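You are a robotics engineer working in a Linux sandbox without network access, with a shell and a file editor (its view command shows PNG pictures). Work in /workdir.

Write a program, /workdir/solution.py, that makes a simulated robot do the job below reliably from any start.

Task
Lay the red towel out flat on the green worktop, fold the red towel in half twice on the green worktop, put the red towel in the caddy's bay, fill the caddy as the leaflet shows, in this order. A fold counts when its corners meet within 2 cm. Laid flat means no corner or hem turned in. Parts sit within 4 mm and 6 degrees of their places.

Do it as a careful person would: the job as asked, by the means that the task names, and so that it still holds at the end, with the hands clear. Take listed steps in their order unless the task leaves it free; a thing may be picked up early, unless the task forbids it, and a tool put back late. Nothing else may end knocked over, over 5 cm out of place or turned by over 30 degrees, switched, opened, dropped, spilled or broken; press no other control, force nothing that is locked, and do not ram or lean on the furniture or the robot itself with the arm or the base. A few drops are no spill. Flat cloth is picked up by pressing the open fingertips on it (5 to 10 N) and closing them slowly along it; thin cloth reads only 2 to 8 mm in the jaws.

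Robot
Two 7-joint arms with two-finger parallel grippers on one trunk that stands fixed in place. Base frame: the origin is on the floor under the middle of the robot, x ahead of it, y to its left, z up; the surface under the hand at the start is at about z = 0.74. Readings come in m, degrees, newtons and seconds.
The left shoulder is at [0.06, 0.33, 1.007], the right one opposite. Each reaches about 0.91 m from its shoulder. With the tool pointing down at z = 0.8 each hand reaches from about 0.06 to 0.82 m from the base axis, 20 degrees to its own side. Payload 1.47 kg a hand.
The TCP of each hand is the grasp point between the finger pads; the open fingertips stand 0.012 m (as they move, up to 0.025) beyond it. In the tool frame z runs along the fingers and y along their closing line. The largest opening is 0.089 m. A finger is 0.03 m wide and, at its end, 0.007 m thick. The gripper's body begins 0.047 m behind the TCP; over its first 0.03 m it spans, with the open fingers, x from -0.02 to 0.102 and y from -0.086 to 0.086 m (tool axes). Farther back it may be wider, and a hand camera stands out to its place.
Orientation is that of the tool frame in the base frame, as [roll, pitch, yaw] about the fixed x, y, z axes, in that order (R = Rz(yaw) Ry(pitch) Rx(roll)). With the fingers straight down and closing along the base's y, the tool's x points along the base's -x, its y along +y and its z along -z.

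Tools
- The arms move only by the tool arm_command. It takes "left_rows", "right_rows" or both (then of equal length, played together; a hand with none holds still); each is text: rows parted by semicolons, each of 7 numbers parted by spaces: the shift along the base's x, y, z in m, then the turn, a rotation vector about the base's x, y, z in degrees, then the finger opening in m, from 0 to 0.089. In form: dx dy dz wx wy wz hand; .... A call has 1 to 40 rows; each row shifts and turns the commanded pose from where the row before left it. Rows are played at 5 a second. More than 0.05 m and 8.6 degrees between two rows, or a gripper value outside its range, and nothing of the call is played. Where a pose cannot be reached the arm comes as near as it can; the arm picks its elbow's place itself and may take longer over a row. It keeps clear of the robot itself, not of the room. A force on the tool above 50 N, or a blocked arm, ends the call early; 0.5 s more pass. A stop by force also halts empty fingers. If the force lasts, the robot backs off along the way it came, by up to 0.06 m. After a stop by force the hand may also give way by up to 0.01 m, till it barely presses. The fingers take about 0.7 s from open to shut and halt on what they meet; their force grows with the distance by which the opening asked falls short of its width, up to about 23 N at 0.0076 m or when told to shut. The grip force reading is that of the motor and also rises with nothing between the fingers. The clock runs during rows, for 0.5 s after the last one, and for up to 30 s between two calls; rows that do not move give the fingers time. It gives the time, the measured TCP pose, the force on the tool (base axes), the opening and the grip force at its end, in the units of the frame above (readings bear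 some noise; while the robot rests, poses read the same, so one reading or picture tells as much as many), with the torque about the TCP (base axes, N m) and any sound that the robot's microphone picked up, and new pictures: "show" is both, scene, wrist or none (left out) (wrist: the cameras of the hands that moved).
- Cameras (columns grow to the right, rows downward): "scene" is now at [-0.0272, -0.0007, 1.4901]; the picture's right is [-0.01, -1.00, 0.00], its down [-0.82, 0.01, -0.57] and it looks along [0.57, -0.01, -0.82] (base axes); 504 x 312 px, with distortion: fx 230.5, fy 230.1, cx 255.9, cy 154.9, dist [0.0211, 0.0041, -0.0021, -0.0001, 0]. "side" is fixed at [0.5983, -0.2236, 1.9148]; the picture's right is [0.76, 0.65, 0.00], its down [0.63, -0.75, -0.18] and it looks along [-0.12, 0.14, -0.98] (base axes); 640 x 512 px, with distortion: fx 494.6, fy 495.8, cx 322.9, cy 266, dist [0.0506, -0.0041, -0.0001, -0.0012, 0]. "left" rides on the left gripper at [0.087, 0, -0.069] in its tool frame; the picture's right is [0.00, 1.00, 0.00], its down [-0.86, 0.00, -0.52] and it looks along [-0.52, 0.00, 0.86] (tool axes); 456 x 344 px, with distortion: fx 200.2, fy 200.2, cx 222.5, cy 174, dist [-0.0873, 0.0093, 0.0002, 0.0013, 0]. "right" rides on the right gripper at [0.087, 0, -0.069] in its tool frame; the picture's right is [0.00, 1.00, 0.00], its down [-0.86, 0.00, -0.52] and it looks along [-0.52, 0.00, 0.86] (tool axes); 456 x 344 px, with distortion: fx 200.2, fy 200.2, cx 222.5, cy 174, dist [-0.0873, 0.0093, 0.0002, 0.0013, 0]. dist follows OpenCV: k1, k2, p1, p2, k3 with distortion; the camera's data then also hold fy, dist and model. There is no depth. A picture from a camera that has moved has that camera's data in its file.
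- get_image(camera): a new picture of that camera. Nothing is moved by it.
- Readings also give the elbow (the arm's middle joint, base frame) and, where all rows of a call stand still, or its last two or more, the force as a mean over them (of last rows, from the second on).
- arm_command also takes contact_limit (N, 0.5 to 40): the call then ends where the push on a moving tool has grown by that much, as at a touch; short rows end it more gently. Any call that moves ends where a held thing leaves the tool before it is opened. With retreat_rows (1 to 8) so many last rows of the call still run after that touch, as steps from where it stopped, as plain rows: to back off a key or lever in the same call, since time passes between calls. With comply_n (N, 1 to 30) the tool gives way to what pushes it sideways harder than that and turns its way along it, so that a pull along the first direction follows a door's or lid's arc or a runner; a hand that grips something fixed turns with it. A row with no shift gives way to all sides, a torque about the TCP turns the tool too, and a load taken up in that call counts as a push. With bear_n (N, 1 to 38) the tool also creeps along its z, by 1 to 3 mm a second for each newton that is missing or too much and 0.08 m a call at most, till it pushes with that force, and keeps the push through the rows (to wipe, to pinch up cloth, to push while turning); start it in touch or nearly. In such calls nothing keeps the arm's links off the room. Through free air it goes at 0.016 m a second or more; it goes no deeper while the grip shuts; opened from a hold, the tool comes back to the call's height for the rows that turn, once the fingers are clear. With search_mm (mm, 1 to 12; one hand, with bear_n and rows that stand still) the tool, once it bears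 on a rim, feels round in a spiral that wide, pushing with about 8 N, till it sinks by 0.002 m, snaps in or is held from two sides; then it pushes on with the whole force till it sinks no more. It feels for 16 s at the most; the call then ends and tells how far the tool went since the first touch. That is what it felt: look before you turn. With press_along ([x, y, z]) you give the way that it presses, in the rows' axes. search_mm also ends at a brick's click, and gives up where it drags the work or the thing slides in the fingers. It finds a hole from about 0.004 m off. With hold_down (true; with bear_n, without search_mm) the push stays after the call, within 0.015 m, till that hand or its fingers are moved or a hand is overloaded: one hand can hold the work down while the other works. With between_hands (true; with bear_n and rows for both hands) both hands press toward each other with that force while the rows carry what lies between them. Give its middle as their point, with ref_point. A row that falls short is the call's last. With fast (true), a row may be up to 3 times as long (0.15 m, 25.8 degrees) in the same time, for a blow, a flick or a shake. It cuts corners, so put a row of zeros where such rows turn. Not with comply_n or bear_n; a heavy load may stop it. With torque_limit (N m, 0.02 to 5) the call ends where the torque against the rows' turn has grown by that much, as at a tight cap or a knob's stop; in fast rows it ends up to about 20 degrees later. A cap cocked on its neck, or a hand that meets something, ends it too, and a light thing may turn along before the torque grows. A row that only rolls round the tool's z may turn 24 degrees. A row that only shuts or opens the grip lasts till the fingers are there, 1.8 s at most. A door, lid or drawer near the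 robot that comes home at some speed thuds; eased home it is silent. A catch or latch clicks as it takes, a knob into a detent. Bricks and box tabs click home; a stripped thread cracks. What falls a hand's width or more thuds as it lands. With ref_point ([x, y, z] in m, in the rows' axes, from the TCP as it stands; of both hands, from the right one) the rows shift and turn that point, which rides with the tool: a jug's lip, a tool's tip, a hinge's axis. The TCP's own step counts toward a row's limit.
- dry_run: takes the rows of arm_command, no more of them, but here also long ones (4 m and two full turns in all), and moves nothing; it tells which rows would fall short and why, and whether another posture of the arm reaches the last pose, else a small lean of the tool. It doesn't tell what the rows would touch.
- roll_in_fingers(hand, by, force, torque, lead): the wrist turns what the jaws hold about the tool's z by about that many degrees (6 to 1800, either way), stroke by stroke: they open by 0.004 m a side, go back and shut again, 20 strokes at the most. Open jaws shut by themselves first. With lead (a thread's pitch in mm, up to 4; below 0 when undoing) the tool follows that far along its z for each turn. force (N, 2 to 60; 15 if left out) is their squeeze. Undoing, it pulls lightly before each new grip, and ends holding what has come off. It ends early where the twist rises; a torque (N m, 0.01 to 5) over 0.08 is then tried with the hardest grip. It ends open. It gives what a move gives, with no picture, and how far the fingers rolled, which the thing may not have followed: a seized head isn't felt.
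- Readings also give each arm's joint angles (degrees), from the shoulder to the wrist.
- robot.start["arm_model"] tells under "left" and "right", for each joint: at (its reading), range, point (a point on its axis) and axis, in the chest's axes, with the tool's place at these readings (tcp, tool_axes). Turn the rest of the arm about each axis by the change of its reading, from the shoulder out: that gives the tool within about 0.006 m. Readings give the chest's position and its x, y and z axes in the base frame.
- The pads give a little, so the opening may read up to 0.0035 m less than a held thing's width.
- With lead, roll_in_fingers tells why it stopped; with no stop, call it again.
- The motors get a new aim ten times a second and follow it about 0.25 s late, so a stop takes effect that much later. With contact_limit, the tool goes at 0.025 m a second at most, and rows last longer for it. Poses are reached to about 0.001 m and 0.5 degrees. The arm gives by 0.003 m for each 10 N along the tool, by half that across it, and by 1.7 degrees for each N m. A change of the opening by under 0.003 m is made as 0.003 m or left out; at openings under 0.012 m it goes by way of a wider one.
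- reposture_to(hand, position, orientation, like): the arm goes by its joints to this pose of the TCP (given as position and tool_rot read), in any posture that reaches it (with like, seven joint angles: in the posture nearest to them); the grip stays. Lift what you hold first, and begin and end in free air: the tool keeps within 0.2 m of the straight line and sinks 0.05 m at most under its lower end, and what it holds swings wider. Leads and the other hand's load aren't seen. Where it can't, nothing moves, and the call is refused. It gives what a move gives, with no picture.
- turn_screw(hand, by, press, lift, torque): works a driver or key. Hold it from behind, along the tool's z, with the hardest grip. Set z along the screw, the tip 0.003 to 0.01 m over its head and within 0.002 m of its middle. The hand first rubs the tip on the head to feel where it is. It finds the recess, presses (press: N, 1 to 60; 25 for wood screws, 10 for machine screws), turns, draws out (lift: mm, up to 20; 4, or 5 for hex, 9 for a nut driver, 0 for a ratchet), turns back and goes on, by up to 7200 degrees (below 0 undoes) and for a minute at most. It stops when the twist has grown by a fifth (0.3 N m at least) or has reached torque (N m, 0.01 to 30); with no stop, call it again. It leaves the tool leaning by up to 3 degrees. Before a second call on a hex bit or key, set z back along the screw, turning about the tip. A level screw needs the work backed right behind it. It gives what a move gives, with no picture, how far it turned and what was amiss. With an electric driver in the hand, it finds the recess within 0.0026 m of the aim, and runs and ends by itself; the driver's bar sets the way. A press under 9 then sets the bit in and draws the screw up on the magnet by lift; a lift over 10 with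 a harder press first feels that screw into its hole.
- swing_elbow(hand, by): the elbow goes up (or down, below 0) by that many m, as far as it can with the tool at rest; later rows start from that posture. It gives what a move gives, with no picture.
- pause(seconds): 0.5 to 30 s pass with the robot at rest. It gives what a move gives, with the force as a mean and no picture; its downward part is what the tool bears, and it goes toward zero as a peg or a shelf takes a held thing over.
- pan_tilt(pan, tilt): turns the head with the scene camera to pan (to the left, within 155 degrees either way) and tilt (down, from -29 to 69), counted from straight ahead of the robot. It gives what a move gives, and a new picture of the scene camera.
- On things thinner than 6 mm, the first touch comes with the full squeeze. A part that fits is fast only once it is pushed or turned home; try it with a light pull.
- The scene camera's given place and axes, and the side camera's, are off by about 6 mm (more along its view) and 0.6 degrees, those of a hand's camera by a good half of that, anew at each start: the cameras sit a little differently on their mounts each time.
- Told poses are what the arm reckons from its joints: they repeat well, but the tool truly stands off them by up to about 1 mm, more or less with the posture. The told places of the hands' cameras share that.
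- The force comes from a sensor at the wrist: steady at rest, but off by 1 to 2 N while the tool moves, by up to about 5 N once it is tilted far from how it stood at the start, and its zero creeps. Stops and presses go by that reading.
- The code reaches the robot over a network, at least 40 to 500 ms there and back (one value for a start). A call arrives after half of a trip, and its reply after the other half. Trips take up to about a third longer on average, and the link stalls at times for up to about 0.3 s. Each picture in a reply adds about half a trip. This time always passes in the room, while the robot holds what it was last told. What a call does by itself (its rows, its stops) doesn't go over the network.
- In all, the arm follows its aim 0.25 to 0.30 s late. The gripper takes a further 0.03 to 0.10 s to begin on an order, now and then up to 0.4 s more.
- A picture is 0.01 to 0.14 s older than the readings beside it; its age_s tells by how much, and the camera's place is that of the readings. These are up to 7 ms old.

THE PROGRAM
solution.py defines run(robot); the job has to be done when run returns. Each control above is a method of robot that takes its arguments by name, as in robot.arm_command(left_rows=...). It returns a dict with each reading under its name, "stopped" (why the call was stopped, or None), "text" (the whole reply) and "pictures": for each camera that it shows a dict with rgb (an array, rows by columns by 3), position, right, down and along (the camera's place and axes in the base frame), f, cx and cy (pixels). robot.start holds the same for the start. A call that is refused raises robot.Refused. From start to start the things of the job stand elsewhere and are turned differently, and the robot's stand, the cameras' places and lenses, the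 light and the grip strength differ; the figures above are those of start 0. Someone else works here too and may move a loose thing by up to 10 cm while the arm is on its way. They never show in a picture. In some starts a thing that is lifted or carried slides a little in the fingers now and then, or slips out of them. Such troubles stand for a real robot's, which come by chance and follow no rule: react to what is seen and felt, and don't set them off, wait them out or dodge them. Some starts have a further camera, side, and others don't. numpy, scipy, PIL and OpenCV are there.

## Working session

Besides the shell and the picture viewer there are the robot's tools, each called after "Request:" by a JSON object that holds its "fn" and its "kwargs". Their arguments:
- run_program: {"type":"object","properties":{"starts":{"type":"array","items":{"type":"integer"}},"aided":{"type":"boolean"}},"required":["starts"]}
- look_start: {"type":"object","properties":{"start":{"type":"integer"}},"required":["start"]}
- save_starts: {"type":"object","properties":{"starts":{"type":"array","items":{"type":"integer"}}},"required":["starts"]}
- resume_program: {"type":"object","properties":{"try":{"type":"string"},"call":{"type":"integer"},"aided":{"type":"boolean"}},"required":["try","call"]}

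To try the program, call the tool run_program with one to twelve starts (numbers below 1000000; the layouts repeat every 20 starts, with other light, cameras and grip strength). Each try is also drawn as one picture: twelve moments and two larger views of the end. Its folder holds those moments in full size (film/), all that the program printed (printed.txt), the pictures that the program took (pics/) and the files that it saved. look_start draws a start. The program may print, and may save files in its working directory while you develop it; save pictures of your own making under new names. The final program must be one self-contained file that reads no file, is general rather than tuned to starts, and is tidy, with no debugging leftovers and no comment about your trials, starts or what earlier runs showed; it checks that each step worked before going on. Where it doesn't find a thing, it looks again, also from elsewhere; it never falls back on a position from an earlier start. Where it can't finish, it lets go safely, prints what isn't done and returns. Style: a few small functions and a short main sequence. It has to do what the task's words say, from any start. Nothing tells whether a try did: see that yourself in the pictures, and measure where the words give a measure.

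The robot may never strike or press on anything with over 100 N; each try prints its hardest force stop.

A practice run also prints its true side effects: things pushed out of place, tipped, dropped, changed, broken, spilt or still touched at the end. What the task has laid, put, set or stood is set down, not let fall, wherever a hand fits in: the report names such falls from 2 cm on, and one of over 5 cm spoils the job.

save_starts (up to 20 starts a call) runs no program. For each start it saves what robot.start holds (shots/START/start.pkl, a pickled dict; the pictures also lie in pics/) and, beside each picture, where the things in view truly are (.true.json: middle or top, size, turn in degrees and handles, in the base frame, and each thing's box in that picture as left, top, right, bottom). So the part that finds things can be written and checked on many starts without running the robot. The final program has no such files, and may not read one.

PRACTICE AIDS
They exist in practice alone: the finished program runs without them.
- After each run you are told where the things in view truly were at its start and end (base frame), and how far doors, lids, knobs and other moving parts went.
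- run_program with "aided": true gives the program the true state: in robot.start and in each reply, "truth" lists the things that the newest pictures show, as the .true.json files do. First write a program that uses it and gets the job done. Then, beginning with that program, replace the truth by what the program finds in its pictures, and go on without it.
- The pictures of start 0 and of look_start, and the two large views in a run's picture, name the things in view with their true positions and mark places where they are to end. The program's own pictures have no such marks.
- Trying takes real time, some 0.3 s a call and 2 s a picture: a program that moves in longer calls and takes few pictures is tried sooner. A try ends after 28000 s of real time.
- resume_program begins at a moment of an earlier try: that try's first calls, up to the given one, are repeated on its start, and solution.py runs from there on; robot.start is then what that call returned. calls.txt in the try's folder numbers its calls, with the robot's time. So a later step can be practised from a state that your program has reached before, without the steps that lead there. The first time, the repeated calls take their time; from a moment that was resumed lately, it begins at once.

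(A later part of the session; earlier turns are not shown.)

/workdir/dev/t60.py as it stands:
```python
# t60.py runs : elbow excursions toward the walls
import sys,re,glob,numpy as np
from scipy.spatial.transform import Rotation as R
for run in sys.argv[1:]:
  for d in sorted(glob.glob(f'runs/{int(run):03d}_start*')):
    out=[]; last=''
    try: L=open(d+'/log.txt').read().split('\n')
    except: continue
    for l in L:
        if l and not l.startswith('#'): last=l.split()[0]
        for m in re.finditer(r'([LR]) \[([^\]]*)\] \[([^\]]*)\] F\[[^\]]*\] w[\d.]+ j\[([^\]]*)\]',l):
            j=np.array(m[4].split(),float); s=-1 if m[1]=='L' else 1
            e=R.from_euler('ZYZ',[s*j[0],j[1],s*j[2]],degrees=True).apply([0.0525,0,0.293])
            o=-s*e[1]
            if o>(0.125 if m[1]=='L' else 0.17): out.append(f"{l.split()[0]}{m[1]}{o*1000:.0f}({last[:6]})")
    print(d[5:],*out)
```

Request:
{"fn": "run_program", "kwargs": {"starts": [223,224,226,227,228,229,231,232,234,235,238,239], "aided": true}}

```text
start 223: the program ran to its end; ended at 542 s after 258 calls; force stops 0; side effects: none; picture: runs/075_start223/film.png
truly, at the start (base frame, m): red towel middle [0.557, 0.456, 0.757], its own corners [[0.528, 0.535, 0.741], [0.451, 0.417, 0.741], [0.555, 0.313, 0.741], [0.725, 0.423, 0.741]], 34% lying open; green worktop top [0.56, 0.0, 0.74], turned 90.0 degrees; caddy's bay top [0.465, -0.241, 0.746], turned -87.0 degrees; barbecue caddy middle [0.466, -0.275, 0.757], turned -87.0 degrees; ketchup bottle middle [0.433, -0.594, 0.818], turned 78.0 degrees; mustard bottle middle [0.336, -0.513, 0.818], turned -176.0 degrees; salt pot middle [0.457, -0.489, 0.781], turned -4.0 degrees; pepper pot middle [0.558, -0.584, 0.781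], turned 102.0 degrees
truly, at the end (base frame, m): red towel middle [0.459, -0.244, 0.749], its own corners [[0.346, -0.188, 0.749], [0.348, -0.19, 0.747], [0.35, -0.184, 0.751], [0.347, -0.19, 0.75]], 26% lying open; green worktop top [0.56, 0.0, 0.74], turned 90.0 degrees; caddy's bay top [0.465, -0.24, 0.746], turned -87.0 degrees; barbecue caddy middle [0.467, -0.274, 0.757], turned -87.0 degrees; ketchup bottle middle [0.574, -0.367, 0.824], turned 127.0 degrees; mustard bottle middle [0.503, -0.372, 0.824], turned -146.0 degrees; salt pot middle [0.433, -0.375, 0.787], turned -123.0 degrees; pepper pot middle [0.369, -0.379, 0.787], turned 155.0 degrees
The job is done.

start 224: the program ran to its end; ended at 463 s after 220 calls; force stops 0; side effects: none; picture: runs/075_start224/film.png
truly, at the start (base frame, m): red towel middle [0.388, 0.388, 0.757], its own corners [[0.362, 0.458, 0.741], [0.262, 0.346, 0.741], [0.398, 0.252, 0.741], [0.566, 0.396, 0.741]], 37% lying open; green worktop top [0.46, 0.0, 0.74], turned 90.0 degrees; caddy's bay top [0.352, -0.199, 0.746], turned -82.0 degrees; barbecue caddy middle [0.357, -0.233, 0.757], turned -82.0 degrees; ketchup bottle middle [0.325, -0.621, 0.818], turned 20.0 degrees; mustard bottle middle [0.445, -0.474, 0.818], turned 52.0 degrees; salt pot middle [0.445, -0.58, 0.781], turned 120.0 degrees; pepper pot middle [0.325, -0.516, 0.781], turned -9.0 degrees
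truly, at the end (base frame, m): red towel middle [0.356, -0.207, 0.753], its own corners [[0.467, -0.207, 0.748], [0.455, -0.202, 0.749], [0.466, -0.21, 0.751], [0.466, -0.209, 0.75]], 23% lying open; green worktop top [0.46, 0.0, 0.74], turned 90.0 degrees; caddy's bay top [0.352, -0.199, 0.746], turned -82.0 degrees; barbecue caddy middle [0.357, -0.233, 0.757], turned -82.0 degrees; ketchup bottle middle [0.475, -0.316, 0.824], turned 40.0 degrees; mustard bottle middle [0.402, -0.327, 0.824], turned 76.0 degrees; salt pot middle [0.335, -0.337, 0.787], turned 116.0 degrees; pepper pot middle [0.269, -0.346, 0.787], turned 11.0 degrees; leaflet middle [0.634, -0.34, 0.873], turned -90.0 degrees
The job is done.

start 226: the program ran to its end; ended at 554 s after 267 calls; force stops 0; side effects: none; picture: runs/075_start226/film.png
truly, at the start (base frame, m): red towel middle [0.546, 0.381, 0.757], its own corners [[0.506, 0.434, 0.741], [0.43, 0.304, 0.741], [0.553, 0.225, 0.741], [0.695, 0.439, 0.741]], 35% lying open; green worktop top [0.56, -0.05, 0.74], turned 90.0 degrees; caddy's bay top [0.463, -0.212, 0.746], turned -89.0 degrees; barbecue caddy middle [0.463, -0.246, 0.757], turned -89.0 degrees; ketchup bottle middle [0.455, -0.509, 0.818], turned 122.0 degrees; mustard bottle middle [0.392, -0.653, 0.818], turned -141.0 degrees; salt pot middle [0.474, -0.661, 0.781], turned -30.0 degrees; pepper pot middle [0.573, -0.514, 0.781], turned 95.0 degrees; leaflet middle [0.734, -0.39, 0.873], turned -90.0 degrees
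truly, at the end (base frame, m): red towel middle [0.465, -0.213, 0.749], its own corners [[0.357, -0.15, 0.753], [0.353, -0.155, 0.75], [0.353, -0.151, 0.749], [0.355, -0.152, 0.747]], 26% lying open; green worktop top [0.56, -0.05, 0.74], turned 90.0 degrees; caddy's bay top [0.463, -0.212, 0.746], turned -89.0 degrees; barbecue caddy middle [0.463, -0.246, 0.757], turned -89.0 degrees; ketchup bottle middle [0.567, -0.344, 0.824], turned 122.0 degrees; mustard bottle middle [0.496, -0.346, 0.824], turned -71.0 degrees; salt pot middle [0.425, -0.347, 0.787], turned 39.0 degrees; pepper pot middle [0.359, -0.346, 0.787], turned 6.0 degrees
The job is done.

start 227: the program ran to its end; ended at 282 s after 137 calls; force stops 0; side effects: none; picture: runs/075_start227/film.png
truly, at the start (base frame, m): red towel middle [0.484, 0.405, 0.76], its own corners [[0.425, 0.471, 0.741], [0.392, 0.336, 0.752], [0.519, 0.285, 0.741], [0.594, 0.481, 0.741]], 29% lying open; green worktop top [0.46, 0.05, 0.74], turned 90.0 degrees; caddy's bay top [0.34, -0.209, 0.746], turned -91.0 degrees; barbecue caddy middle [0.339, -0.243, 0.757], turned -91.0 degrees; ketchup bottle middle [0.371, -0.457, 0.818], turned 166.0 degrees; mustard bottle middle [0.236, -0.434, 0.818], turned 91.0 degrees; salt pot middle [0.444, -0.472, 0.781], turned 55.0 degrees; pepper pot middle [0.329, -0.525, 0.781], turned 179.0 degrees; leaflet middle [0.608, -0.285, 0.873], turned -89.0 degrees
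truly, at the end (base frame, m): red towel middle [0.289, -0.161, 0.763], its own corners [[0.361, -0.088, 0.741], [0.353, -0.083, 0.741], [0.451, -0.263, 0.747], [0.254, -0.152, 0.772]], 31% lying open; green worktop top [0.46, 0.05, 0.74], turned 90.0 degrees; caddy's bay top [0.34, -0.209, 0.746], turned -91.0 degrees; barbecue caddy middle [0.339, -0.243, 0.757], turned -91.0 degrees; ketchup bottle middle [0.371, -0.457, 0.818], turned 166.0 degrees; mustard bottle middle [0.236, -0.434, 0.818], turned 91.0 degrees; salt pot middle [0.444, -0.472, 0.781], turned 55.0 degrees; pepper pot middle [0.329, -0.525, 0.781], turned 179.0 degrees; leaflet middle [0.608, -0.285, 0.873], turned -89.0 degrees
Stopped, since the towel did not come to lie in the bay. Not done: lay the towel flat, fold it twice and put it in the bay; put the ketchup bottle in its hole; put the mustard bottle in its hole; put the salt pot in its hole; put the pepper pot in its hole.

start 228: the program ran to its end; ended at 618 s after 275 calls; force stops 0; side effects: none; picture: runs/075_start228/film.png
truly, at the start (base frame, m): red towel middle [0.552, 0.279, 0.759], its own corners [[0.498, 0.333, 0.741], [0.463, 0.2, 0.741], [0.589, 0.159, 0.741], [0.71, 0.315, 0.741]], 30% lying open; green worktop top [0.61, -0.1, 0.74], turned 90.0 degrees; caddy's bay top [0.525, -0.334, 0.746], turned -180.0 degrees; barbecue caddy middle [0.491, -0.335, 0.757], turned -180.0 degrees; ketchup bottle middle [0.471, -0.525, 0.818], turned -9.0 degrees; mustard bottle middle [0.595, -0.568, 0.818], turned 14.0 degrees; salt pot middle [0.638, -0.655, 0.781], turned 160.0 degrees; pepper pot middle [0.428, -0.629, 0.781], turned 45.0 degrees
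truly, at the end (base frame, m): red towel middle [0.524, -0.329, 0.749], its own corners [[0.588, -0.221, 0.751], [0.585, -0.219, 0.75], [0.589, -0.218, 0.749], [0.589, -0.22, 0.747]], 26% lying open; green worktop top [0.61, -0.1, 0.74], turned 90.0 degrees; caddy's bay top [0.525, -0.334, 0.746], turned -180.0 degrees; barbecue caddy middle [0.491, -0.335, 0.757], turned -180.0 degrees; ketchup bottle middle [0.391, -0.437, 0.824], turned -10.0 degrees; mustard bottle middle [0.391, -0.366, 0.824], turned 11.0 degrees; salt pot middle [0.586, -0.739, 0.759], turned -118.0 degrees; pepper pot middle [0.428, -0.629, 0.781], turned 45.0 degrees
Stopped, since the salt pot lies where the hand does not fit. Not done: put the salt pot in its hole; put the pepper pot in its hole.

start 229: the program ran to its end; ended at 588 s after 299 calls; force stops 0; side effects: none; picture: runs/075_start229/film.png
truly, at the start (base frame, m): red towel middle [0.417, 0.257, 0.759], its own corners [[0.351, 0.308, 0.741], [0.337, 0.15, 0.741], [0.509, 0.174, 0.741], [0.535, 0.375, 0.741]], 32% lying open; green worktop top [0.46, -0.1, 0.74], turned 90.0 degrees; caddy's bay top [0.345, -0.265, 0.746], turned -87.0 degrees; barbecue caddy middle [0.347, -0.299, 0.757], turned -87.0 degrees; ketchup bottle middle [0.308, -0.537, 0.818], turned 100.0 degrees; mustard bottle middle [0.375, -0.609, 0.818], turned 76.0 degrees; salt pot middle [0.482, -0.538, 0.781], turned 148.0 degrees; pepper pot middle [0.326, -0.692, 0.781], turned 61.0 degrees
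truly, at the end (base frame, m): red towel middle [0.347, -0.27, 0.75], its own corners [[0.456, -0.315, 0.748], [0.462, -0.302, 0.75], [0.464, -0.304, 0.747], [0.46, -0.308, 0.747]], 26% lying open; green worktop top [0.46, -0.1, 0.74], turned 90.0 degrees; caddy's bay top [0.345, -0.265, 0.746], turned -87.0 degrees; barbecue caddy middle [0.347, -0.299, 0.757], turned -87.0 degrees; ketchup bottle middle [0.456, -0.392, 0.824], turned 99.0 degrees; mustard bottle middle [0.385, -0.397, 0.824], turned 76.0 degrees; salt pot middle [0.313, -0.401, 0.787], turned 147.0 degrees; pepper pot middle [0.247, -0.404, 0.787], turned 102.0 degrees; leaflet middle [0.634, -0.44, 0.873], turned -90.0 degrees
The job is done.

start 231: the program ran to its end; ended at 561 s after 277 calls; force stops 0; side effects: none; picture: runs/075_start231/film.png
truly, at the start (base frame, m): red towel middle [0.485, 0.474, 0.756], its own corners [[0.452, 0.539, 0.741], [0.383, 0.419, 0.745], [0.487, 0.331, 0.741], [0.667, 0.466, 0.741]], 36% lying open; green worktop top [0.51, 0.0, 0.74], turned 90.0 degrees; caddy's bay top [0.401, -0.184, 0.746], turned -95.0 degrees; barbecue caddy middle [0.398, -0.218, 0.757], turned -95.0 degrees; ketchup bottle middle [0.387, -0.423, 0.818], turned -17.0 degrees; mustard bottle middle [0.404, -0.585, 0.818], turned -141.0 degrees; salt pot middle [0.503, -0.452, 0.781], turned -97.0 degrees; pepper pot middle [0.494, -0.591, 0.781], turned -114.0 degrees
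truly, at the end (base frame, m): red towel middle [0.394, -0.184, 0.749], its own corners [[0.285, -0.115, 0.749], [0.29, -0.117, 0.747], [0.293, -0.112, 0.751], [0.288, -0.116, 0.751]], 26% lying open; green worktop top [0.51, 0.0, 0.74], turned 90.0 degrees; caddy's bay top [0.401, -0.184, 0.746], turned -95.0 degrees; barbecue caddy middle [0.398, -0.218, 0.757], turned -95.0 degrees; ketchup bottle middle [0.491, -0.325, 0.824], turned -16.0 degrees; mustard bottle middle [0.421, -0.32, 0.824], turned -91.0 degrees; salt pot middle [0.352, -0.313, 0.787], turned 154.0 degrees; pepper pot middle [0.285, -0.307, 0.787], turned -93.0 degrees; leaflet middle [0.684, -0.34, 0.873], turned -90.0 degrees
The job is done.

start 232: the program ran to its end; ended at 865 s after 381 calls; force stops 0; side effects: none; picture: runs/075_start232/film.png
truly, at the start (base frame, m): red towel middle [0.523, 0.395, 0.756], its own corners [[0.462, 0.449, 0.741], [0.446, 0.302, 0.741], [0.613, 0.292, 0.741], [0.666, 0.489, 0.741]], 34% lying open; green worktop top [0.56, 0.05, 0.74], turned 90.0 degrees; caddy's bay top [0.456, -0.18, 0.746], turned -93.0 degrees; barbecue caddy middle [0.454, -0.214, 0.757], turned -93.0 degrees; ketchup bottle middle [0.444, -0.554, 0.818], turned -80.0 degrees; mustard bottle middle [0.433, -0.45, 0.818], turned 172.0 degrees; salt pot middle [0.536, -0.424, 0.781], turned -120.0 degrees; pepper pot middle [0.327, -0.501, 0.781], turned -82.0 degrees; leaflet middle [0.73, -0.274, 0.873], turned -90.0 degrees
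truly, at the end (base frame, m): red towel middle [0.453, -0.183, 0.749], its own corners [[0.353, -0.108, 0.751], [0.351, -0.11, 0.75], [0.347, -0.114, 0.748], [0.347, -0.116, 0.747]], 25% lying open; green worktop top [0.56, 0.05, 0.74], turned 90.0 degrees; caddy's bay top [0.456, -0.18, 0.746], turned -93.0 degrees; barbecue caddy middle [0.454, -0.214, 0.757], turned -93.0 degrees; ketchup bottle middle [0.551, -0.318, 0.824], turned -101.0 degrees; mustard bottle middle [0.479, -0.315, 0.824], turned -178.0 degrees; salt pot middle [0.411, -0.312, 0.787], turned 151.0 degrees; pepper pot middle [0.343, -0.307, 0.787], turned -73.0 degrees
The job is done.

start 234: the program ran to its end; ended at 449 s after 226 calls; force stops 0; side effects: none; picture: runs/075_start234/film.png
truly, at the start (base frame, m): red towel middle [0.505, 0.402, 0.757], its own corners [[0.456, 0.449, 0.741], [0.416, 0.357, 0.75], [0.579, 0.285, 0.741], [0.656, 0.476, 0.741]], 33% lying open; green worktop top [0.51, -0.05, 0.74], turned 90.0 degrees; caddy's bay top [0.404, -0.221, 0.746], turned -102.0 degrees; barbecue caddy middle [0.397, -0.254, 0.757], turned -102.0 degrees; ketchup bottle middle [0.288, -0.48, 0.818], turned -152.0 degrees; mustard bottle middle [0.402, -0.519, 0.818], turned -57.0 degrees; salt pot middle [0.321, -0.585, 0.781], turned -44.0 degrees; pepper pot middle [0.436, -0.624, 0.781], turned 158.0 degrees
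truly, at the end (base frame, m): red towel middle [0.407, -0.226, 0.75], its own corners [[0.316, -0.134, 0.749], [0.319, -0.14, 0.747], [0.315, -0.144, 0.751], [0.308, -0.148, 0.751]], 27% lying open; green worktop top [0.51, -0.05, 0.74], turned 90.0 degrees; caddy's bay top [0.404, -0.221, 0.746], turned -102.0 degrees; barbecue caddy middle [0.397, -0.254, 0.757], turned -102.0 degrees; ketchup bottle middle [0.475, -0.372, 0.824], turned -151.0 degrees; mustard bottle middle [0.405, -0.357, 0.824], turned -38.0 degrees; salt pot middle [0.338, -0.343, 0.787], turned -4.0 degrees; pepper pot middle [0.273, -0.328, 0.787], turned 168.0 degrees; leaflet middle [0.682, -0.356, 0.873], turned -90.0 degrees
The job is done.

start 235: the program ran to its end; ended at 497 s after 225 calls; force stops 0; side effects: none; picture: runs/075_start235/film.png
truly, at the start (base frame, m): red towel middle [0.66, 0.312, 0.757], its own corners [[0.624, 0.392, 0.741], [0.568, 0.256, 0.742], [0.686, 0.185, 0.741], [0.804, 0.343, 0.741]], 31% lying open; green worktop top [0.66, -0.1, 0.74], turned 90.0 degrees; caddy's bay top [0.542, -0.27, 0.746], turned -91.0 degrees; barbecue caddy middle [0.541, -0.304, 0.757], turned -91.0 degrees; ketchup bottle middle [0.502, -0.676, 0.818], turned -179.0 degrees; mustard bottle middle [0.548, -0.514, 0.818], turned -57.0 degrees; salt pot middle [0.648, -0.497, 0.781], turned -50.0 degrees; pepper pot middle [0.47, -0.562, 0.781], turned 12.0 degrees
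truly, at the end (base frame, m): red towel middle [0.536, -0.27, 0.749], its own corners [[0.431, -0.195, 0.749], [0.433, -0.201, 0.747], [0.434, -0.199, 0.752], [0.432, -0.202, 0.75]], 27% lying open; green worktop top [0.66, -0.1, 0.74], turned 90.0 degrees; caddy's bay top [0.539, -0.265, 0.746], turned -93.0 degrees; barbecue caddy middle [0.537, -0.299, 0.757], turned -93.0 degrees; ketchup bottle middle [0.637, -0.403, 0.824], turned -172.0 degrees; mustard bottle middle [0.564, -0.399, 0.824], turned -48.0 degrees; salt pot middle [0.495, -0.395, 0.787], turned -169.0 degrees; pepper pot middle [0.427, -0.393, 0.787], turned 22.0 degrees
The job is done.

start 238: the program ran to its end; ended at 473 s after 240 calls; force stops 0; side effects: none; picture: runs/075_start238/film.png
truly, at the start (base frame, m): red towel middle [0.547, 0.271, 0.758], its own corners [[0.525, 0.339, 0.741], [0.443, 0.228, 0.743], [0.547, 0.119, 0.741], [0.706, 0.265, 0.741]], 32% lying open; green worktop top [0.56, -0.1, 0.74], turned 90.0 degrees; caddy's bay top [0.508, -0.367, 0.746], turned 177.0 degrees; barbecue caddy middle [0.474, -0.365, 0.757], turned 177.0 degrees; ketchup bottle middle [0.533, -0.56, 0.818], turned -79.0 degrees; mustard bottle middle [0.473, -0.696, 0.818], turned 105.0 degrees; salt pot middle [0.468, -0.564, 0.781], turned 99.0 degrees; pepper pot middle [0.36, -0.676, 0.781], turned 166.0 degrees
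truly, at the end (base frame, m): red towel middle [0.508, -0.367, 0.749], its own corners [[0.58, -0.261, 0.749], [0.577, -0.264, 0.747], [0.578, -0.264, 0.752], [0.575, -0.263, 0.75]], 26% lying open; green worktop top [0.56, -0.1, 0.74], turned 90.0 degrees; caddy's bay top [0.508, -0.367, 0.746], turned 177.0 degrees; barbecue caddy middle [0.474, -0.365, 0.757], turned 177.0 degrees; ketchup bottle middle [0.369, -0.461, 0.824], turned -108.0 degrees; mustard bottle middle [0.374, -0.39, 0.824], turned 110.0 degrees; salt pot middle [0.378, -0.32, 0.787], turned 135.0 degrees; pepper pot middle [0.383, -0.255, 0.787], turned 168.0 degrees
The job is done.

start 239: the program ran to its end; ended at 619 s after 302 calls; force stops 0; side effects: none; picture: runs/075_start239/film.png
truly, at the start (base frame, m): red towel middle [0.614, 0.35, 0.757], its own corners [[0.556, 0.387, 0.741], [0.571, 0.246, 0.741], [0.704, 0.239, 0.741], [0.74, 0.451, 0.742]], 33% lying open; green worktop top [0.61, -0.05, 0.74], turned 90.0 degrees; caddy's bay top [0.495, -0.28, 0.746], turned -92.0 degrees; barbecue caddy middle [0.494, -0.314, 0.757], turned -92.0 degrees; ketchup bottle middle [0.427, -0.507, 0.818], turned 169.0 degrees; mustard bottle middle [0.44, -0.645, 0.818], turned -40.0 degrees; salt pot middle [0.579, -0.561, 0.781], turned -112.0 degrees; pepper pot middle [0.591, -0.629, 0.781], turned -107.0 degrees; leaflet middle [0.771, -0.353, 0.873], turned -92.0 degrees
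truly, at the end (base frame, m): red towel middle [0.498, -0.278, 0.749], its own corners [[0.394, -0.209, 0.753], [0.39, -0.214, 0.75], [0.39, -0.209, 0.749], [0.393, -0.21, 0.747]], 27% lying open; green worktop top [0.61, -0.05, 0.74], turned 90.0 degrees; caddy's bay top [0.495, -0.28, 0.746], turned -92.0 degrees; barbecue caddy middle [0.494, -0.313, 0.757], turned -92.0 degrees; ketchup bottle middle [0.592, -0.416, 0.824], turned 166.0 degrees; mustard bottle middle [0.521, -0.415, 0.824], turned 21.0 degrees; salt pot middle [0.453, -0.411, 0.787], turned 118.0 degrees; pepper pot middle [0.385, -0.409, 0.787], turned -72.0 degrees
The job is done.
```

```bash
cd /workdir; python3 dev/t28.py 75 | grep -v corner | cut -c1-220; python3 dev/t60.py 75; grep -c 'blocked' runs/075_start*/log.txt | tr '\n' ' '
```

```text
223 f5.1 sk20.3 sk11.4 sk6.0 tugs2 shear5,5 p25,25 F1 -3,-2|-5,-6 p25,28 
   #112 stack 153,223 -3,-2|7,-4 halves 3,-3 MAX 10 edg10 edg12 und12 p45 shu16 han13 in 16 ope7 bay 6419 0 #135 stowed MAX 7 K M S P SLIP#231 P | END MAX 7 The job is done.
224 f5.5 sk15.9 sk11.1 sk5.3 tugs2 shear5,4 p25,25 F1 -5,-5|-8,-5 p25,25 
   #109 stack 153,225 -6,-5|2,-3 halves 1,-2 MAX 8 p112 shu10 LB0.09 rai11 han11 in 11 ope17 bay 5426 0 #127 stowed MAX 14 K M S P | END MAX 14 The job is done.
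226 f58.0 scrape#41 f3.8 sk1.7 tugs5 shear2,0 p22,22 F1 5,1|3,1 p22,22 
   #142 stack 152,222 -6,5|3,1 halves 0,2 MAX 8 edg8 edg11 und11 p44 shu8 han10 in 9 ope7 bay 6250 0 #165 stowed MAX 7 K M S P | END MAX 7 The job is done.
227 f3.4 sk3.9 tugs3 shear4,0 p24,24 F1 -4,-2|-5,-2 p24,29 
   #116 stack 155,225 -4,-2|7,-3 halves -6,-2 MAX 11 p112 shu14 LB0.26 rai22 han318 in 202 ope227 bay 6071 1225 #134 stowed MAX 227 | END MAX 227 Stopped, since the towel did not come to lie in the bay. Not done: lay the
228 f30.1 scrape#42 f3.0 sk0.6 tugs5 shear1,-1 p23,23 F1 4,0|3,0 p23,29 
   #144 stack 153,223 -6,3|3,1 halves 4,0 MAX 8 edg8 edg9 und9 p43 shu16 han23 in 20 ope5 bay 6212 0 #167 stowed MAX 5 K M SLIP#202 M S SLIP#240 S SLIP#263 S #272 UP | END MAX 5 Stopped, since the salt pot lies where the
229 f25.0 scrape#46 f4.3 sk-5.2 sk-1.1 sk2.2 tugs4 shear2,1 p25,25 F1 5,-1|4,1 p25,28 
   #166 stack 153,222 -10,7|2,1 halves 3,3 MAX 13 p115 shu11 LB0.09 rai10 han11 in 12 ope15 bay 6175 0 #185 stowed MAX 14 K SLIP#199 K M S P | END MAX 14 The job is done.
231 f4.7 sk7.1 tugs3 shear5,5 p36,23 F1 -6,-4|-6,-4 p23,23 
   #113 stack 151,224 -6,-4|6,-5 halves 3,-4 MAX 11 edg11 edg14 und19 p147 shu35 han35 in 37 ope9 bay 6129 0 #136 stowed MAX 9 K M S P SLIP#229 P SLIP#249 P | END MAX 9 The job is done.
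232 f31.8 scrape#47 f3.7 sk-9.3 sk-6.7 sk-2.8 sk-3.1 tugs3 shear-2,-2 p24,32 F1 3,-1|4,-1 p24,32 
   #166 stack 157,222 -3,2|3,-1 halves -7,6 MAX 13 edg13 edg14 und15 p46 shu13 han14 in 13 ope10 bay 6381 0 #189 stowed MAX 10 K M S SLIP#259 S #271 UP SLIP#277 S #286 UP SLIP#292 S #302 UP S #321 UP S P | END MAX 11 The
234 f6.8 sk5.4 tugs3 shear7,2 p24,24 F1 -6,-3|-7,-3 p24,24 
   #111 stack 156,230 -5,-4|8,-7 halves -10,6 MAX 18 edg18 edg18 und18 p52 shu20 han19 in 21 ope16 bay 6387 0 #135 stowed MAX 16 K M S P | END MAX 16 The job is done.
235 f5.9 sk5.0 tugs3 shear5,5 p25,25 F1 -8,-1|-5,-4 p25,32 
   #109 stack 153,223 -8,-2|3,-2 halves -2,-2 MAX 8 edg8 edg10 und10 p44 shu11 han10 in 10 ope7 bay 6334 0 #132 stowed MAX 7 K M S P | END MAX 7 The job is done.
238 f3.7 sk5.1 tugs3 shear3,2 p25,25 F1 -4,-2|-3,-5 p22,25 
   #124 stack 154,223 -4,-3|6,-1 halves 1,-4 MAX 8 edg8 edg13 und13 p43 shu12 han11 in 10 ope5 bay 6232 0 #147 stowed MAX 5 K M S P | END MAX 5 The job is done.
239 f61.4 scrape#42 f3.3 sk0.9 tugs5 shear4,1 p24,24 F1 3,2|3,1 p24,24 
   #140 stack 152,224 -9,6|2,0 halves 4,1 MAX 11 edg11 edg12 edg12 und12 p64 shu13 han15 in 22 ope7 bay 6369 0 #170 stowed MAX 7 K SLIP#187 K SLIP#203 K M S P | END MAX 7 The job is done.
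075_start223
075_start224
075_start226
075_start227
075_start228
075_start229 #67L129(draw)
075_start231
075_start232 #44L132(draw)
075_start234
075_start235
075_start238 #81L137(pinche)
075_start239
runs/075_start223/log.txt:0 runs/075_start224/log.txt:0 runs/075_start226/log.txt:0 runs/075_start227/log.txt:0 runs/075_start228/log.txt:0 runs/075_start229/log.txt:0 runs/075_start231/log.txt:0 runs/075_start232/log.txt:1 runs/075_start234/log.txt:0 runs/075_start235/log.txt:0 runs/075_start238/log.txt:0 runs/075_start239/log.txt:0 
```

```bash
cd /workdir; for s in runs/075_start*; do echo $s $(grep -E 'snap.*(released|before|stroked)' $s/log.txt | python3 -c "
import sys,re,itertools,numpy as np
for l in sys.stdin:
    m=re.search(r'(\[\[.*\]\]) (\w+)',l); C=np.array(eval(m[1])); print(m[2][:3],round(max(np.linalg.norm(a-b) for a,b in itertools.combinations(C,2))))"); done; cat src/h_fill.py
```

```text
runs/075_start223 rel 9 bef 10 str 9 str 10
runs/075_start224 rel 8 bef 7 str 7 str 8
runs/075_start226 rel 11 bef 11 str 9 str 8
runs/075_start227 rel 16 bef 15 str 13 str 11
runs/075_start228 rel 9 bef 9 str 8 str 8
runs/075_start229 rel 35 bef 20 str 14 str 13
runs/075_start231 rel 10 bef 11 str 11 str 11
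runs/075_start232 rel 23 bef 18 str 13 str 12
runs/075_start234 rel 18 bef 18 str 18 str 18
runs/075_start235 rel 13 bef 10 str 8 str 8
runs/075_start238 rel 8 bef 8 str 8 str 8
runs/075_start239 rel 11 bef 11 str 13 str 11


# ---------------------------------------------------------------- filling the caddy

OVER_ITEMS = 0.95


def survey_items(arms, room, index):
    """The caddy and the condiments, looking on from further places until the one that is due is found."""
    spots = [(0.17, 0.45, 0), (0.2, 0.2, 0), (0.32, 0.22, 0), (0.2, 0.33, 90), (0.12, 0.3, 0), (0.22, 0.7, 0)]
    views = []
    for x, y, heading in spots:
        views.append(look_from(arms, RIGHT, (room.front + x, room.right + y), 0.44, heading))
        if len(views) < 2:
            continue
        caddy = locate_caddy(arms, room, views, range(index, 4))
        done = [(item, Place(np.append(hole, HOLE_FLOOR), UP)) for item, hole in zip(LEAFLET_ORDER[:index], on_caddy(caddy, HOLES))]
        loose = [(item, find_item(views[-2:], room, caddy, item)) for item in LEAFLET_ORDER[index:]]
        if loose[0][1]:
            return Scene(room, caddy, done + [pair for pair in loose if pair[1]])
    raise Failed(f"the {LEAFLET_ORDER[index].name} was not found")


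def best_grip(scene, item, xy, z, liked):
    """The pose for the fingers round a standing item whose heading leaves the hand the most room."""
    poses = [pose(xy, z + item.grip, heading, 2 * item.radius + 0.022) for heading in range(-180, 190, 10)]
    return max((p for p in poses if wrist_allows(RIGHT, p)),
               key=lambda p: min(clearance(scene, p, but=item), 0.03) - 3e-5 * abs(p[3] - liked))


def aim_at_hole(arms, scene, index, seat):
    """The seating pose, corrected by a close look at the hole, or None if the hole is not there."""
    travel(arms, RIGHT, changed(seat, z=OVER_ITEMS, opening=OPEN), OVER_ITEMS)
    plan = Plan(arms.look(RIGHT), seat[:2] - 0.06, seat[:2] + 0.06, RIM, 0.0005)
    hole = seat[:2]
    for margin in (0.005, 0.0012):
        hole = climb(lambda xy: hole_contrast(plan, xy, index, margin), hole, margin)
    log('hole', hole, hole - seat[:2], hole_contrast(plan, hole, index, 0.002))  #DEV
    return changed(seat, hole - seat[:2]) if hole_contrast(plan, hole, index, 0.002) > 7 else None


def aim_at_item(arms, scene, item, grip):
    """The gripping pose, corrected by close looks from above, or None if the item does not stand near it."""
    for _ in range(3):
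        travel(arms, RIGHT, changed(grip, z=grip[2] + 0.256 - item.height, opening=OPEN), OVER_ITEMS)
        place = find_item([arms.look(RIGHT)], scene.room, scene.caddy, item, grip[:2])
        if place is None or length(off := place.foot[:2] - grip[:2]) > 0.03:
            break
        grip = changed(grip, off)
        if length(off) < 0.008:
            return grip
    return None


def pick_up(arms, scene, item, grip):
    grip = aim_at_item(arms, scene, item, grip)
    return grip is not None and not arms.move({RIGHT: [changed(grip, (0, 0, 0.06))]}) and close_on(arms, item, grip)


def close_on(arms, item, grip):
    arms.move({RIGHT: [grip]}, step=0.01, contact_limit=6)
    if arms.at(RIGHT)[2] > grip[2] + 0.006:
        return False
    arms.move({RIGHT: [changed(arms.at(RIGHT), opening=0)]}, rest=1)
    return holds(arms, item)


def holds(arms, item):
    return 1.4 * item.radius < arms.width(RIGHT) < 2 * item.radius + 0.004


def carrying_path(scene, item, start, goal):
    """The shortest way that keeps clear of the other things and over the worktop; a high one if no low one does."""
    def room_along(path):
        poses = np.vstack([np.linspace(a, b, 8) for a, b in zip([start] + path, path)])
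        return min(min(clearance(scene, p, item, item), p[0] - scene.room.front - 0.025) for p in poses)

    middle = (start + goal) / 2
    detours = sorted(grid((-0.12, -0.12), (0.13, 0.13), 0.04).reshape(-1, 2), key=length)
    paths = [[changed(middle, d, heading=h), goal] for d in detours for h in (middle[3], goal[3], start[3])]
    least = min(0.008, room_along([start]), clearance(scene, goal, item, item)) - 0.001
    high = [changed(p, z=HOLE_FLOOR + 0.17 + item.grip) for p in (start, goal)] + [goal]
    return next((path for path in paths if room_along(path) > least), high)


def lower_into_hole(arms, item, seat):
    """Lower the held item till it rests, feeling for the hole if it meets the rim; tells whether it is in."""
    def inside():
        return holds(arms, item) and arms.at(RIGHT)[2] < seat[2] + 0.02

    arms.move({RIGHT: [changed(seat, (0, 0, 0.034))]})
    arms.move({RIGHT: [changed(seat, (0, 0, -0.004))]}, step=0.008, contact_limit=4)
    if holds(arms, item) and not inside():
        arms.play({RIGHT: [[0] * 7] * 3}, bear_n=8, search_mm=5)
    if inside() and arms.at(RIGHT)[2] > seat[2] + 0.003:
        arms.move({RIGHT: [changed(arms.at(RIGHT), z=seat[2] - 0.002)]}, step=0.008, contact_limit=8)
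    return inside()


def let_go(arms, item):
    here = changed(arms.at(RIGHT), opening=2 * item.radius + 0.022)
    arms.move({RIGHT: [here]}, rest=2)
    arms.move({RIGHT: [changed(here, -0.07 * attitude(here).apply(UP))]}, step=0.025)


def set_down(arms, item, p):
    """Put the held item on what lies under a pose."""
    if not arms.move({RIGHT: [changed(p, (0, 0, 0.025))]}, step=0.02):
        arms.move({RIGHT: [changed(p, (0, 0, -0.008))]}, step=0.008, contact_limit=3)
    let_go(arms, item)


def move_to_hole(arms, scene, index):
    """One go at taking a standing item to its hole; tells whether it was felt to go in and is seen there."""
    item, place = scene.places[index]
    seat = best_grip(scene, item, on_caddy(scene.caddy, HOLES[index]), HOLE_FLOOR, 110)
    seat = aim_at_hole(arms, scene, index, seat)
    if seat is None or not pick_up(arms, scene, item, best_grip(scene, item, place.foot, place.foot[2], seat[3])):
        let_go(arms, item)
        return False
    taken, seat = arms.at(RIGHT), changed(seat, opening=0)
    start, goal = (changed(p, z=RIM + 0.014 + item.grip) for p in (taken, seat))
    path = carrying_path(scene, item, start, goal)
    log('path', np.array(path)[:, :4].round(3).tolist())  #DEV
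    arms.move({RIGHT: [start] + path}, step=0.02)
    seated = holds(arms, item) and lower_into_hole(arms, item, seat)
    if holds(arms, item) and not seated:
        arms.move({RIGHT: path[::-1] + [start]}, step=0.02)
        set_down(arms, item, taken)
    else:
        let_go(arms, item)
    seen = aim_at_item(arms, scene, item, seat) if seated else None
    return seen is not None and length(seen[:2] - seat[:2]) < 0.006


def lying_grips(item, place):
    """Poses for the fingers round a lying item, each with its distance from the foot, its lean toward it and its turn."""
    way = place.axis[:2]
    for lean, turn in ((28, 0), (18, 0), (0, 0), (0, 180), (15, 180), (-15, 0), (-15, 180)):
        for up in item.height * np.array([0.5, 0.4, 0.6, 0.25]):
            xy = place.foot[:2] + way * (up + lean / 3000)
            grip = pose(xy, place.foot[2] + 0.008, turnable(RIGHT, xy, bearing(way) + turn), 2 * item.radius + 0.014, -way * lean)
            if reachable(RIGHT, grip) and (lean < 18 or up > 0.3 * item.height):
                yield grip, up, lean, turn


def look_at_lying(arms, scene, item, place):
    """A lying item's place, corrected by a close look."""
    middle = place.foot[:2] + place.axis[:2] * item.height / 2
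    view = look_from(arms, RIGHT, (middle[0], max(middle[1], scene.room.right + 0.13)), 0.32)
    place = find_item([view], scene.room, scene.caddy, item, np.append(middle, bearing(place.axis))) or place
    return cap_first(view, item, place) if item.parts[1][0] is is_silvery else place


def stand_up(arms, scene, index):
    """Set a lying item upright on the free worktop; from a tight place it is first only laid there."""
    item, place = scene.places[index]
    place = look_at_lying(arms, scene, item, place)
    grips = [(min(clearance(scene, grip, but=item), 0.006), grip, *more) for grip, *more in lying_grips(item, place)]
    room, grip, up, lean, turn = max(grips, key=lambda g: g[0], default=[-1] * 5)
    log('stand_up', room, grip, up, lean, turn)  #DEV
    if room < -0.012:
        raise Failed(f"the {item.name} lies where the hand does not fit")
    travel(arms, RIGHT, changed(grip, (0, 0, 0.1)), 1.0)
    arms.move({RIGHT: [changed(grip, (0, 0, 0.04))]}, 0.02)
    if not close_on(arms, item, grip):
        return let_go(arms, item)
    spot = np.array([max(scene.room.front + 0.16, 0.44), free_from(scene) + 0.1])
    facing = azimuth(RIGHT, spot)
    heading = facing + np.copysign(turn * 0.6, grip[3] - facing)
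    laid = pose(spot, TABLE + item.radius + 0.008, heading, 0, turned(grip[4:6], heading - grip[3]))
    path = [changed(p, z=0.96, opening=0) for p in (grip, laid)] + [changed(laid, z=0.88)]
    if lean >= 18:
        laid = pose(spot, TABLE + up + 0.008, facing, 0, unit(facing) * (90 - lean))
        path.append(changed(laid, z=0.88))
    arms.move({RIGHT: [in_reach(RIGHT, p) for p in path]}, step=0.03)
    set_down(arms, item, laid) if holds(arms, item) else let_go(arms, item)


def is_seated(scene, index):
    item, place = scene.places[index]
    return place.axis[2] > 0.5 and length(place.foot[:2] - on_caddy(scene.caddy, HOLES[index])) < 0.006


def fill_hole(arms, room, index):
    for _ in range(8):
        scene = survey_items(arms, room, index)
        item, place = scene.places[index]
        log('fill', item.name, place, arms.things.get(item.name, {}).get('centre'), scene.caddy)  #DEV
        if place.axis[2] < 0.5:
            stand_up(arms, scene, index)
        elif is_seated(scene, index) or move_to_hole(arms, scene, index):
            return
    raise Failed(f"the {item.name} did not go into its hole")
```

```bash
cd /workdir; awk '/^fill salt/{f=1} f' runs/075_start228/log.txt | sed 's/ j\[[^]]*\]//; s/\[\[.*\]\].*//' | cut -c1-190 | head -120
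```

```text
fill salt pot Place(foot=array([ 0.642, -0.655,  0.74 ]), axis=array([0., 0., 1.])) [0.638, -0.655, 0.781] [  0.493  -0.334 180.432]
#230 t=521.9 (8.5) R [ 0.394 -0.297  0.95 ] [90  0  0] F[-0.4, -0.1, -0.3] w0.0887 
#231 look right 
hole [ 0.39  -0.296] [-0.004  0.001] 19.030358098764367
#232 t=525.6 (3.7) R [ 0.477 -0.418  0.981] [0 0 0] F[-0.3, 0.0, 0.0] w0.0887 
#233 t=526.7 swing right [ 0.006 -0.007  0.298] [ 0.005 -0.007  0.298] [-4.1, -9.0, -7.1, 124.3, -1.7, 64.4, -10.4] None
#234 t=529.9 (3.2) R [ 0.564 -0.541  0.981] [-94   0   0] F[-0.1, -0.2, 0.2] w0.0887 
#235 t=533.0 (3.1) R [ 0.643 -0.654  0.981] [-180    0    0] F[-0.3, 0.0, -0.6] w0.0887 
#236 look right 
item salt pot [([0.637, -0.657], 
#237 t=535.1 (2.1) R [ 0.636 -0.656  0.868] [-180    0    0] F[-0.2, -0.4, -0.7] w0.06 
#238 t=538.2 (3.1) R [ 0.637 -0.656  0.808] [-180    0    0] F[0.1, 0.1, -0.1] w0.06 
#239 t=539.9 (1.7) R [ 0.637 -0.656  0.808] [-180    0    0] F[-0.1, 0.0, -0.1] w0.038 
path 
#240 t=542.8 (2.9) R [ 0.637 -0.657  0.91 ] [-180    0    0] F[-0.4, 0.0, -0.6] w0.0 stopped in row 7 (right hand): the held thing left the tool; the commanded pose is now the measured one
#241 t=544.6 (1.8) R [ 0.637 -0.657  0.911] [-180    0    0] F[-0.3, 0.1, -0.5] w0.06 
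#242 t=546.0 (1.4) R [ 0.636 -0.657  0.979] [-180    0    0] F[-0.3, -0.4, -0.8] w0.06 
#243 t=550.5 (4.5) R [ 0.516 -0.491  1.086] [-86  14  -2] F[-0.5, -0.5, -0.5] w0.076 
#244 t=554.4 (3.9) R [ 0.404 -0.337  1.086] [ 0 20  0] F[-0.5, -0.2, -0.6] w0.0887 
#245 look right 
#246 t=556.1 (1.7) R [ 0.414 -0.42   1.086] [ 0 20  0] F[-0.2, 0.2, -0.6] w0.0887 
#247 t=557.2 swing right [-0.151 -0.061  0.249] [-0.15  -0.043  0.254] [9.6, -41.0, -19.8, 136.7, -11.3, 62.7, -4.7] None
#248 t=558.5 (1.3) R [ 0.423 -0.503  1.086] [ 0 20  0] F[-0.5, 0.0, -0.9] w0.0887 
#249 t=559.6 swing right [-0.124 -0.047  0.266] [-0.119 -0.027  0.272] [2.2, -32.9, -25.4, 130.7, -7.1, 60.9, -19.2] None
#250 t=561.0 (1.4) R [ 0.433 -0.587  1.085] [ 0 20  0] F[-1.0, 0.3, -0.8] w0.0887 
#251 look right 
caddy match 0.65222055
item salt pot [([0.642, -0.654], 
item pepper pot [([0.431, -0.63], 
fill salt pot Place(foot=array([ 0.642, -0.654,  0.74 ]), axis=array([0., 0., 1.])) [0.638, -0.653, 0.781] [  0.493  -0.334 180.421]
#252 t=569.5 (8.5) R [ 0.393 -0.296  0.951] [90  0  0] F[-0.3, -0.3, -0.4] w0.0887 
#253 look right 
hole [ 0.39  -0.296] [-0.004  0.002] 19.23939325978025
#254 t=573.1 (3.6) R [ 0.477 -0.415  0.98 ] [4 0 0] F[0.1, -0.1, -0.5] w0.0887 
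#255 t=574.2 swing right [ 0.005 -0.017  0.297] [ 0.004 -0.017  0.297] [9.5, -9.4, -19.9, 124.2, -3.7, 64.9, -12.2] None
#256 t=577.4 (3.2) R [ 0.567 -0.545  0.981] [-91   0   0] F[-0.3, -0.3, -0.5] w0.0887 
#257 t=580.4 (3.0) R [ 0.641 -0.653  0.98 ] [-170    0    0] F[-0.3, -0.3, -0.7] w0.0887 
#258 look right 
item salt pot [([0.638, -0.655], 
#259 t=582.3 (1.9) R [ 0.637 -0.654  0.868] [-170    0    0] F[-0.2, 0.0, -1.0] w0.0597 
#260 t=585.4 (3.1) R [ 0.638 -0.654  0.808] [-170    0    0] F[-0.1, -0.1, -0.5] w0.0597 
#261 t=586.7 swing right [ 0.256 -0.064  0.138] [ 0.238 -0.094  0.153] [-18.3, 49.4, -16.6, 72.3, 14.2, 60.5, 133.6] None
#262 t=588.3 (1.6) R [ 0.638 -0.654  0.808] [-170    0    0] F[-0.1, -0.3, -0.8] w0.0377 
path 
#263 t=593.5 (5.2) R [ 0.587 -0.581  0.985] [-116    0    0] F[-0.3, -0.3, -0.4] w0.0 stopped in row 17 (right hand): the held thing left the tool; the commanded pose is now the measured one
#264 t=595.5 (2.0) R [ 0.587 -0.581  0.985] [-116    0    0] F[0.2, -0.2, -0.5] w0.06 
#265 t=596.8 (1.3) R [ 0.587 -0.582  1.054] [-116    0    0] F[0.0, 0.0, -0.8] w0.06 
#266 t=600.6 (3.8) R [ 0.443 -0.389  1.085] [-26  16   0] F[-0.1, -0.1, -0.7] w0.0809 
#267 t=602.4 (1.8) R [ 0.402 -0.335  1.085] [ 0 20  0] F[-0.2, -0.5, -0.6] w0.0887 
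#268 look right 
#269 t=605.1 (2.7) R [ 0.433 -0.586  1.085] [ 0 20  0] F[-0.4, 0.1, -1.1] w0.0887 
#270 look right 
caddy match 0.67044413
item salt pot [([0.589, -0.739, -28.729], 
item pepper pot [([0.431, -0.63], 
fill salt pot Place(foot=array([ 0.553, -0.719,  0.759]), axis=array([ 0.877, -0.481,  0.   ])) [0.586, -0.739, 0.759] [  0.493  -0.334 180.437]
#271 t=610.5 (5.4) R [ 0.504 -0.656  0.964] [ 0 20  0] F[-0.1, -0.2, -0.8] w0.0887 
#272 look right 
item salt pot [([0.586, -0.739, -29.991], 
cap 0.26653382 0.42832428
stand_up -0.020379258200257544 [   0.564   -0.726    0.767 -203.182   12.992   -7.498    0.052] 0.02075 -15 180
#273 t=612.6 (2.1) L [0.38  0.363 1.12 ] [0 0 0] F[-0.1, -0.2, -0.6] w0.0699 R [ 0.504 -0.656  0.965] [ 0 20  0] F[-0.5, -0.2, -0.9] w0.0699 j[  2   8 -44 116  25  46 -56] 
#274 t=613.9 (1.3) L [0.38  0.363 1.12 ] [0 0 0] F[-0.2, -0.2, -0.8] w0.0887 
#275 t=617.5 (3.6) R [ 0.38  -0.363  1.121] [0 0 0] F[0.1, -0.4, -0.6] w0.0887 
```

```bash
cd /workdir; grep -B5 -A4 'blocked' runs/075_start232/log.txt | sed 's/\[\[.*\]\].*//' | cut -c1-250; for s in runs/07[35]_start*; do echo $s $(grep '^path' $s/log.txt | awk '{n=gsub(/\],/,""); printf (n>1?"H":"l")}'); done | tr '\n' ';' | sed 's/runs.07._start//g'; echo; grep -E '^(stand_up|fill|path)|left the tool' runs/075_start232/log.txt | sed 's/ j\[[^]]*\]//' | cut -c1-170; cat src/d_items.py | head -40
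```

```text
#324 t=742.6 (1.5) R [0.449 0.126 0.807] [ 49 -12 -14] F[0.4, 0.4, 0.3] w0.0522 j[43 52 11 65 -8 82  5] 
#325 t=745.0 (2.4) R [0.449 0.126 0.767] [ 49 -12 -14] F[0.2, 0.2, 0.2] w0.0522 j[43 55 11 66 -8 78  5] 
#326 t=746.4 (1.4) R [0.45  0.126 0.768] [ 49 -12 -13] F[1.9, 0.2, 2.6] w0.0371 j[43 55 11 66 -8 78  5] 
#327 t=751.9 (5.5) R [0.44  0.114 0.879] [50 47 55] F[0.9, 0.5, 0.3] w0.0371 j[ 64  37 -17 138  -2 -66  10] 
#328 t=753.5 (1.6) R [0.44  0.114 0.814] [49 47 54] F[0.9, 0.1, 0.6] w0.0371 j[ 64  50 -16 132   1 -73  12] 
#329 t=756.1 (2.6) R [0.438 0.115 0.812] [49 48 55] F[0.6, 0.0, 0.6] w0.0371 j[ 64  51 -15 132   1 -74  12] stopped in row 5 (right hand): the arm was blocked (forearm on something outside); the commanded pose is now t
#330 t=758.0 (1.9) R [0.438 0.115 0.812] [49 48 55] F[0.7, 0.3, 1.1] w0.0598 j[ 64  51 -15 132   1 -74  12] 
#331 t=759.4 (1.4) R [0.393 0.065 0.833] [49 48 55] F[0.7, 0.4, 1.8] w0.0598 j[ 65  44 -15 146   2 -82  11] 
#332 t=764.5 (5.1) R [ 0.35  -0.192  1.085] [ 0 20  0] F[0.1, 0.4, 0.3] w0.0886 j[  1 -50  21 141  10  68  15] 
#333 look right 
201 lllHl;202 llll;203 llll;206;208 lHHHH;210 lllll;211 llll;212;213 llll;214 llll;215 HlHl;218 HHHH;223 lllll;224 llll;226 llll;227;228 lHHHH;229 lllll;231 llllll;232 llHHl;234 llll;235 HlHl;238 HHHH;239 llllll;
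fill ketchup bottle Place(foot=array([ 0.446, -0.556,  0.74 ]), axis=array([0., 0., 1.])) [0.444, -0.554, 0.818] [  0.454  -0.215 267.042]
path [[0.618, -0.437, 0.902, 120.05], [0.551, -0.319, 0.902, 110.0]]
fill mustard bottle Place(foot=array([ 0.434, -0.45 ,  0.74 ]), axis=array([0., 0., 1.])) [0.433, -0.45, 0.818] [  0.455  -0.215 267.004]
path [[0.457, -0.383, 0.902, 154.95], [0.48, -0.316, 0.902, 160.0]]
fill salt pot Place(foot=array([ 0.538, -0.424,  0.74 ]), axis=array([0., 0., 1.])) [0.536, -0.424, 0.781] [  0.455  -0.214 266.982]
path [[0.536, -0.419, 0.984, -89.9], [0.41, -0.312, 0.984, 170.0], [0.41, -0.312, 0.856, 170.0]]
#259 t=596.4 (5.3) R [ 0.505 -0.393  0.984] [-27   0   0] F[-0.2, 1.0, 0.2] w0.0 stopped in row 19 (right hand): the held thing left the tool; the commanded pose is now t
fill salt pot Place(foot=array([ 0.413, -0.42 ,  0.759]), axis=array([0.987, 0.162, 0.   ])) [0.45, -0.413, 0.759] [  0.455  -0.215 266.993]
stand_up 0.006 [   0.445   -0.414    0.767 -169.793    0.       0.       0.052] 0.049800000000000004 0 0
#277 t=631.1 (1.6) R [ 0.446 -0.414  0.88 ] [-170    0    0] F[0.5, 0.4, 0.2] w0.0 stopped in row 5 (right hand): the held thing left the tool; the commanded pose is now 
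fill salt pot Place(foot=array([ 0.418, -0.419,  0.759]), axis=array([0.988, 0.156, 0.   ])) [0.455, -0.413, 0.759] [  0.454  -0.214 267.025]
stand_up 0.00484271094015562 [   0.45    -0.413    0.767 -170.464    0.       0.       0.052] 0.049800000000000004 0 0
#292 t=665.0 (1.8) R [ 0.449 -0.413  0.892] [-170    0    0] F[0.6, 0.8, 0.5] w0.0 stopped in row 5 (right hand): the held thing left the tool; the commanded pose is now 
fill salt pot Place(foot=array([ 0.481, -0.414,  0.759]), axis=array([-0.995, -0.102,  0.   ])) [0.437, -0.418, 0.759] [  0.455  -0.215 267.038]
stand_up 0.0033677667029954547 [   0.447   -0.417    0.767 -175.164    0.       0.       0.052] 0.0332 0 0
fill salt pot Place(foot=array([0.417, 0.094, 0.759]), axis=array([0.652, 0.758, 0.   ])) [0.446, 0.123, 0.759] [  0.455  -0.214 267.027]
stand_up 0.006 [  0.449   0.126   0.767  49.066 -11.793 -13.598   0.052] 0.0415 18 0
fill salt pot Place(foot=array([0.444, 0.125, 0.74 ]), axis=array([0., 0., 1.])) [0.445, 0.122, 0.781] [  0.455  -0.215 266.968]
path [[0.444, 0.121, 0.984, 170.2], [0.41, -0.311, 0.984, 170.0], [0.41, -0.311, 0.856, 170.0]]
fill pepper pot Place(foot=array([ 0.328, -0.504,  0.74 ]), axis=array([0., 0., 1.])) [0.327, -0.501, 0.781] [  0.455  -0.214 266.957]
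path [[0.336, -0.405, 0.856, 134.95], [0.345, -0.308, 0.856, 140.0]]


# ---------------------------------------------------------------- finding the condiments

def worktop_nearby(plan, layer):
    """What a layer reads on the bare worktop round each cell."""
    bare = (abs(plan.red) < 0.09) & (abs(plan.red + plan.blue) < 0.13) & (plan.light > -0.6)
    return ndimage.uniform_filter(np.where(bare, layer, 0), 70) / (ndimage.uniform_filter(bare * 1.0, 70) + 1e-3)


def is_red(plan):
    return ramp(plan.red, 0.35, 0.85)


def is_yellow(plan):
    return ramp(-plan.blue, 0.15, 0.6) * ramp(plan.red, 0.7, 0.5)


def is_black(plan):
    return ramp(worktop_nearby(plan, plan.light) - plan.light, 0.2, 0.6) * ramp(plan.red, 0.35, 0.2)


def is_silvery(plan):
    pale = plan.red + plan.blue
    return ramp(pale, worktop_nearby(plan, pale) + 0.04, 0.2) * ramp(plan.red, 0.28, 0.2) * ramp(plan.light, -0.7, -0.4)


# A part is a colour test and a convex profile of (height, radius) pairs; grip is the TCP's height over the foot.
Item = namedtuple("Item", "name radius height grip parts")
BOTTLE = [(0.001, 0.018), (0.005, 0.0235), (0.099, 0.0235), (0.131, 0.0173)]
NOZZLE = [(0.131, 0.007), (0.156, 0.002)]
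POT = [(0.001, 0.0185), (0.058, 0.0185)]
CAP = [(0.068, 0.019), (0.083, 0.013)]
LEAFLET_ORDER = (
    Item("ketchup bottle", 0.0235, 0.156, 0.114, [(is_red, NOZZLE), (is_red, BOTTLE)]),
    Item("mustard bottle", 0.0235, 0.156, 0.114, [(is_yellow, NOZZLE), (is_yellow, BOTTLE)]),
    Item("salt pot", 0.019, 0.083, 0.068, [(is_silvery, CAP), (is_silvery, POT)]),
    Item("pepper pot", 0.019, 0.083, 0.068, [(is_silvery, CAP), (is_black, POT)]),
)
Place = namedtuple("Place", "foot axis")
```

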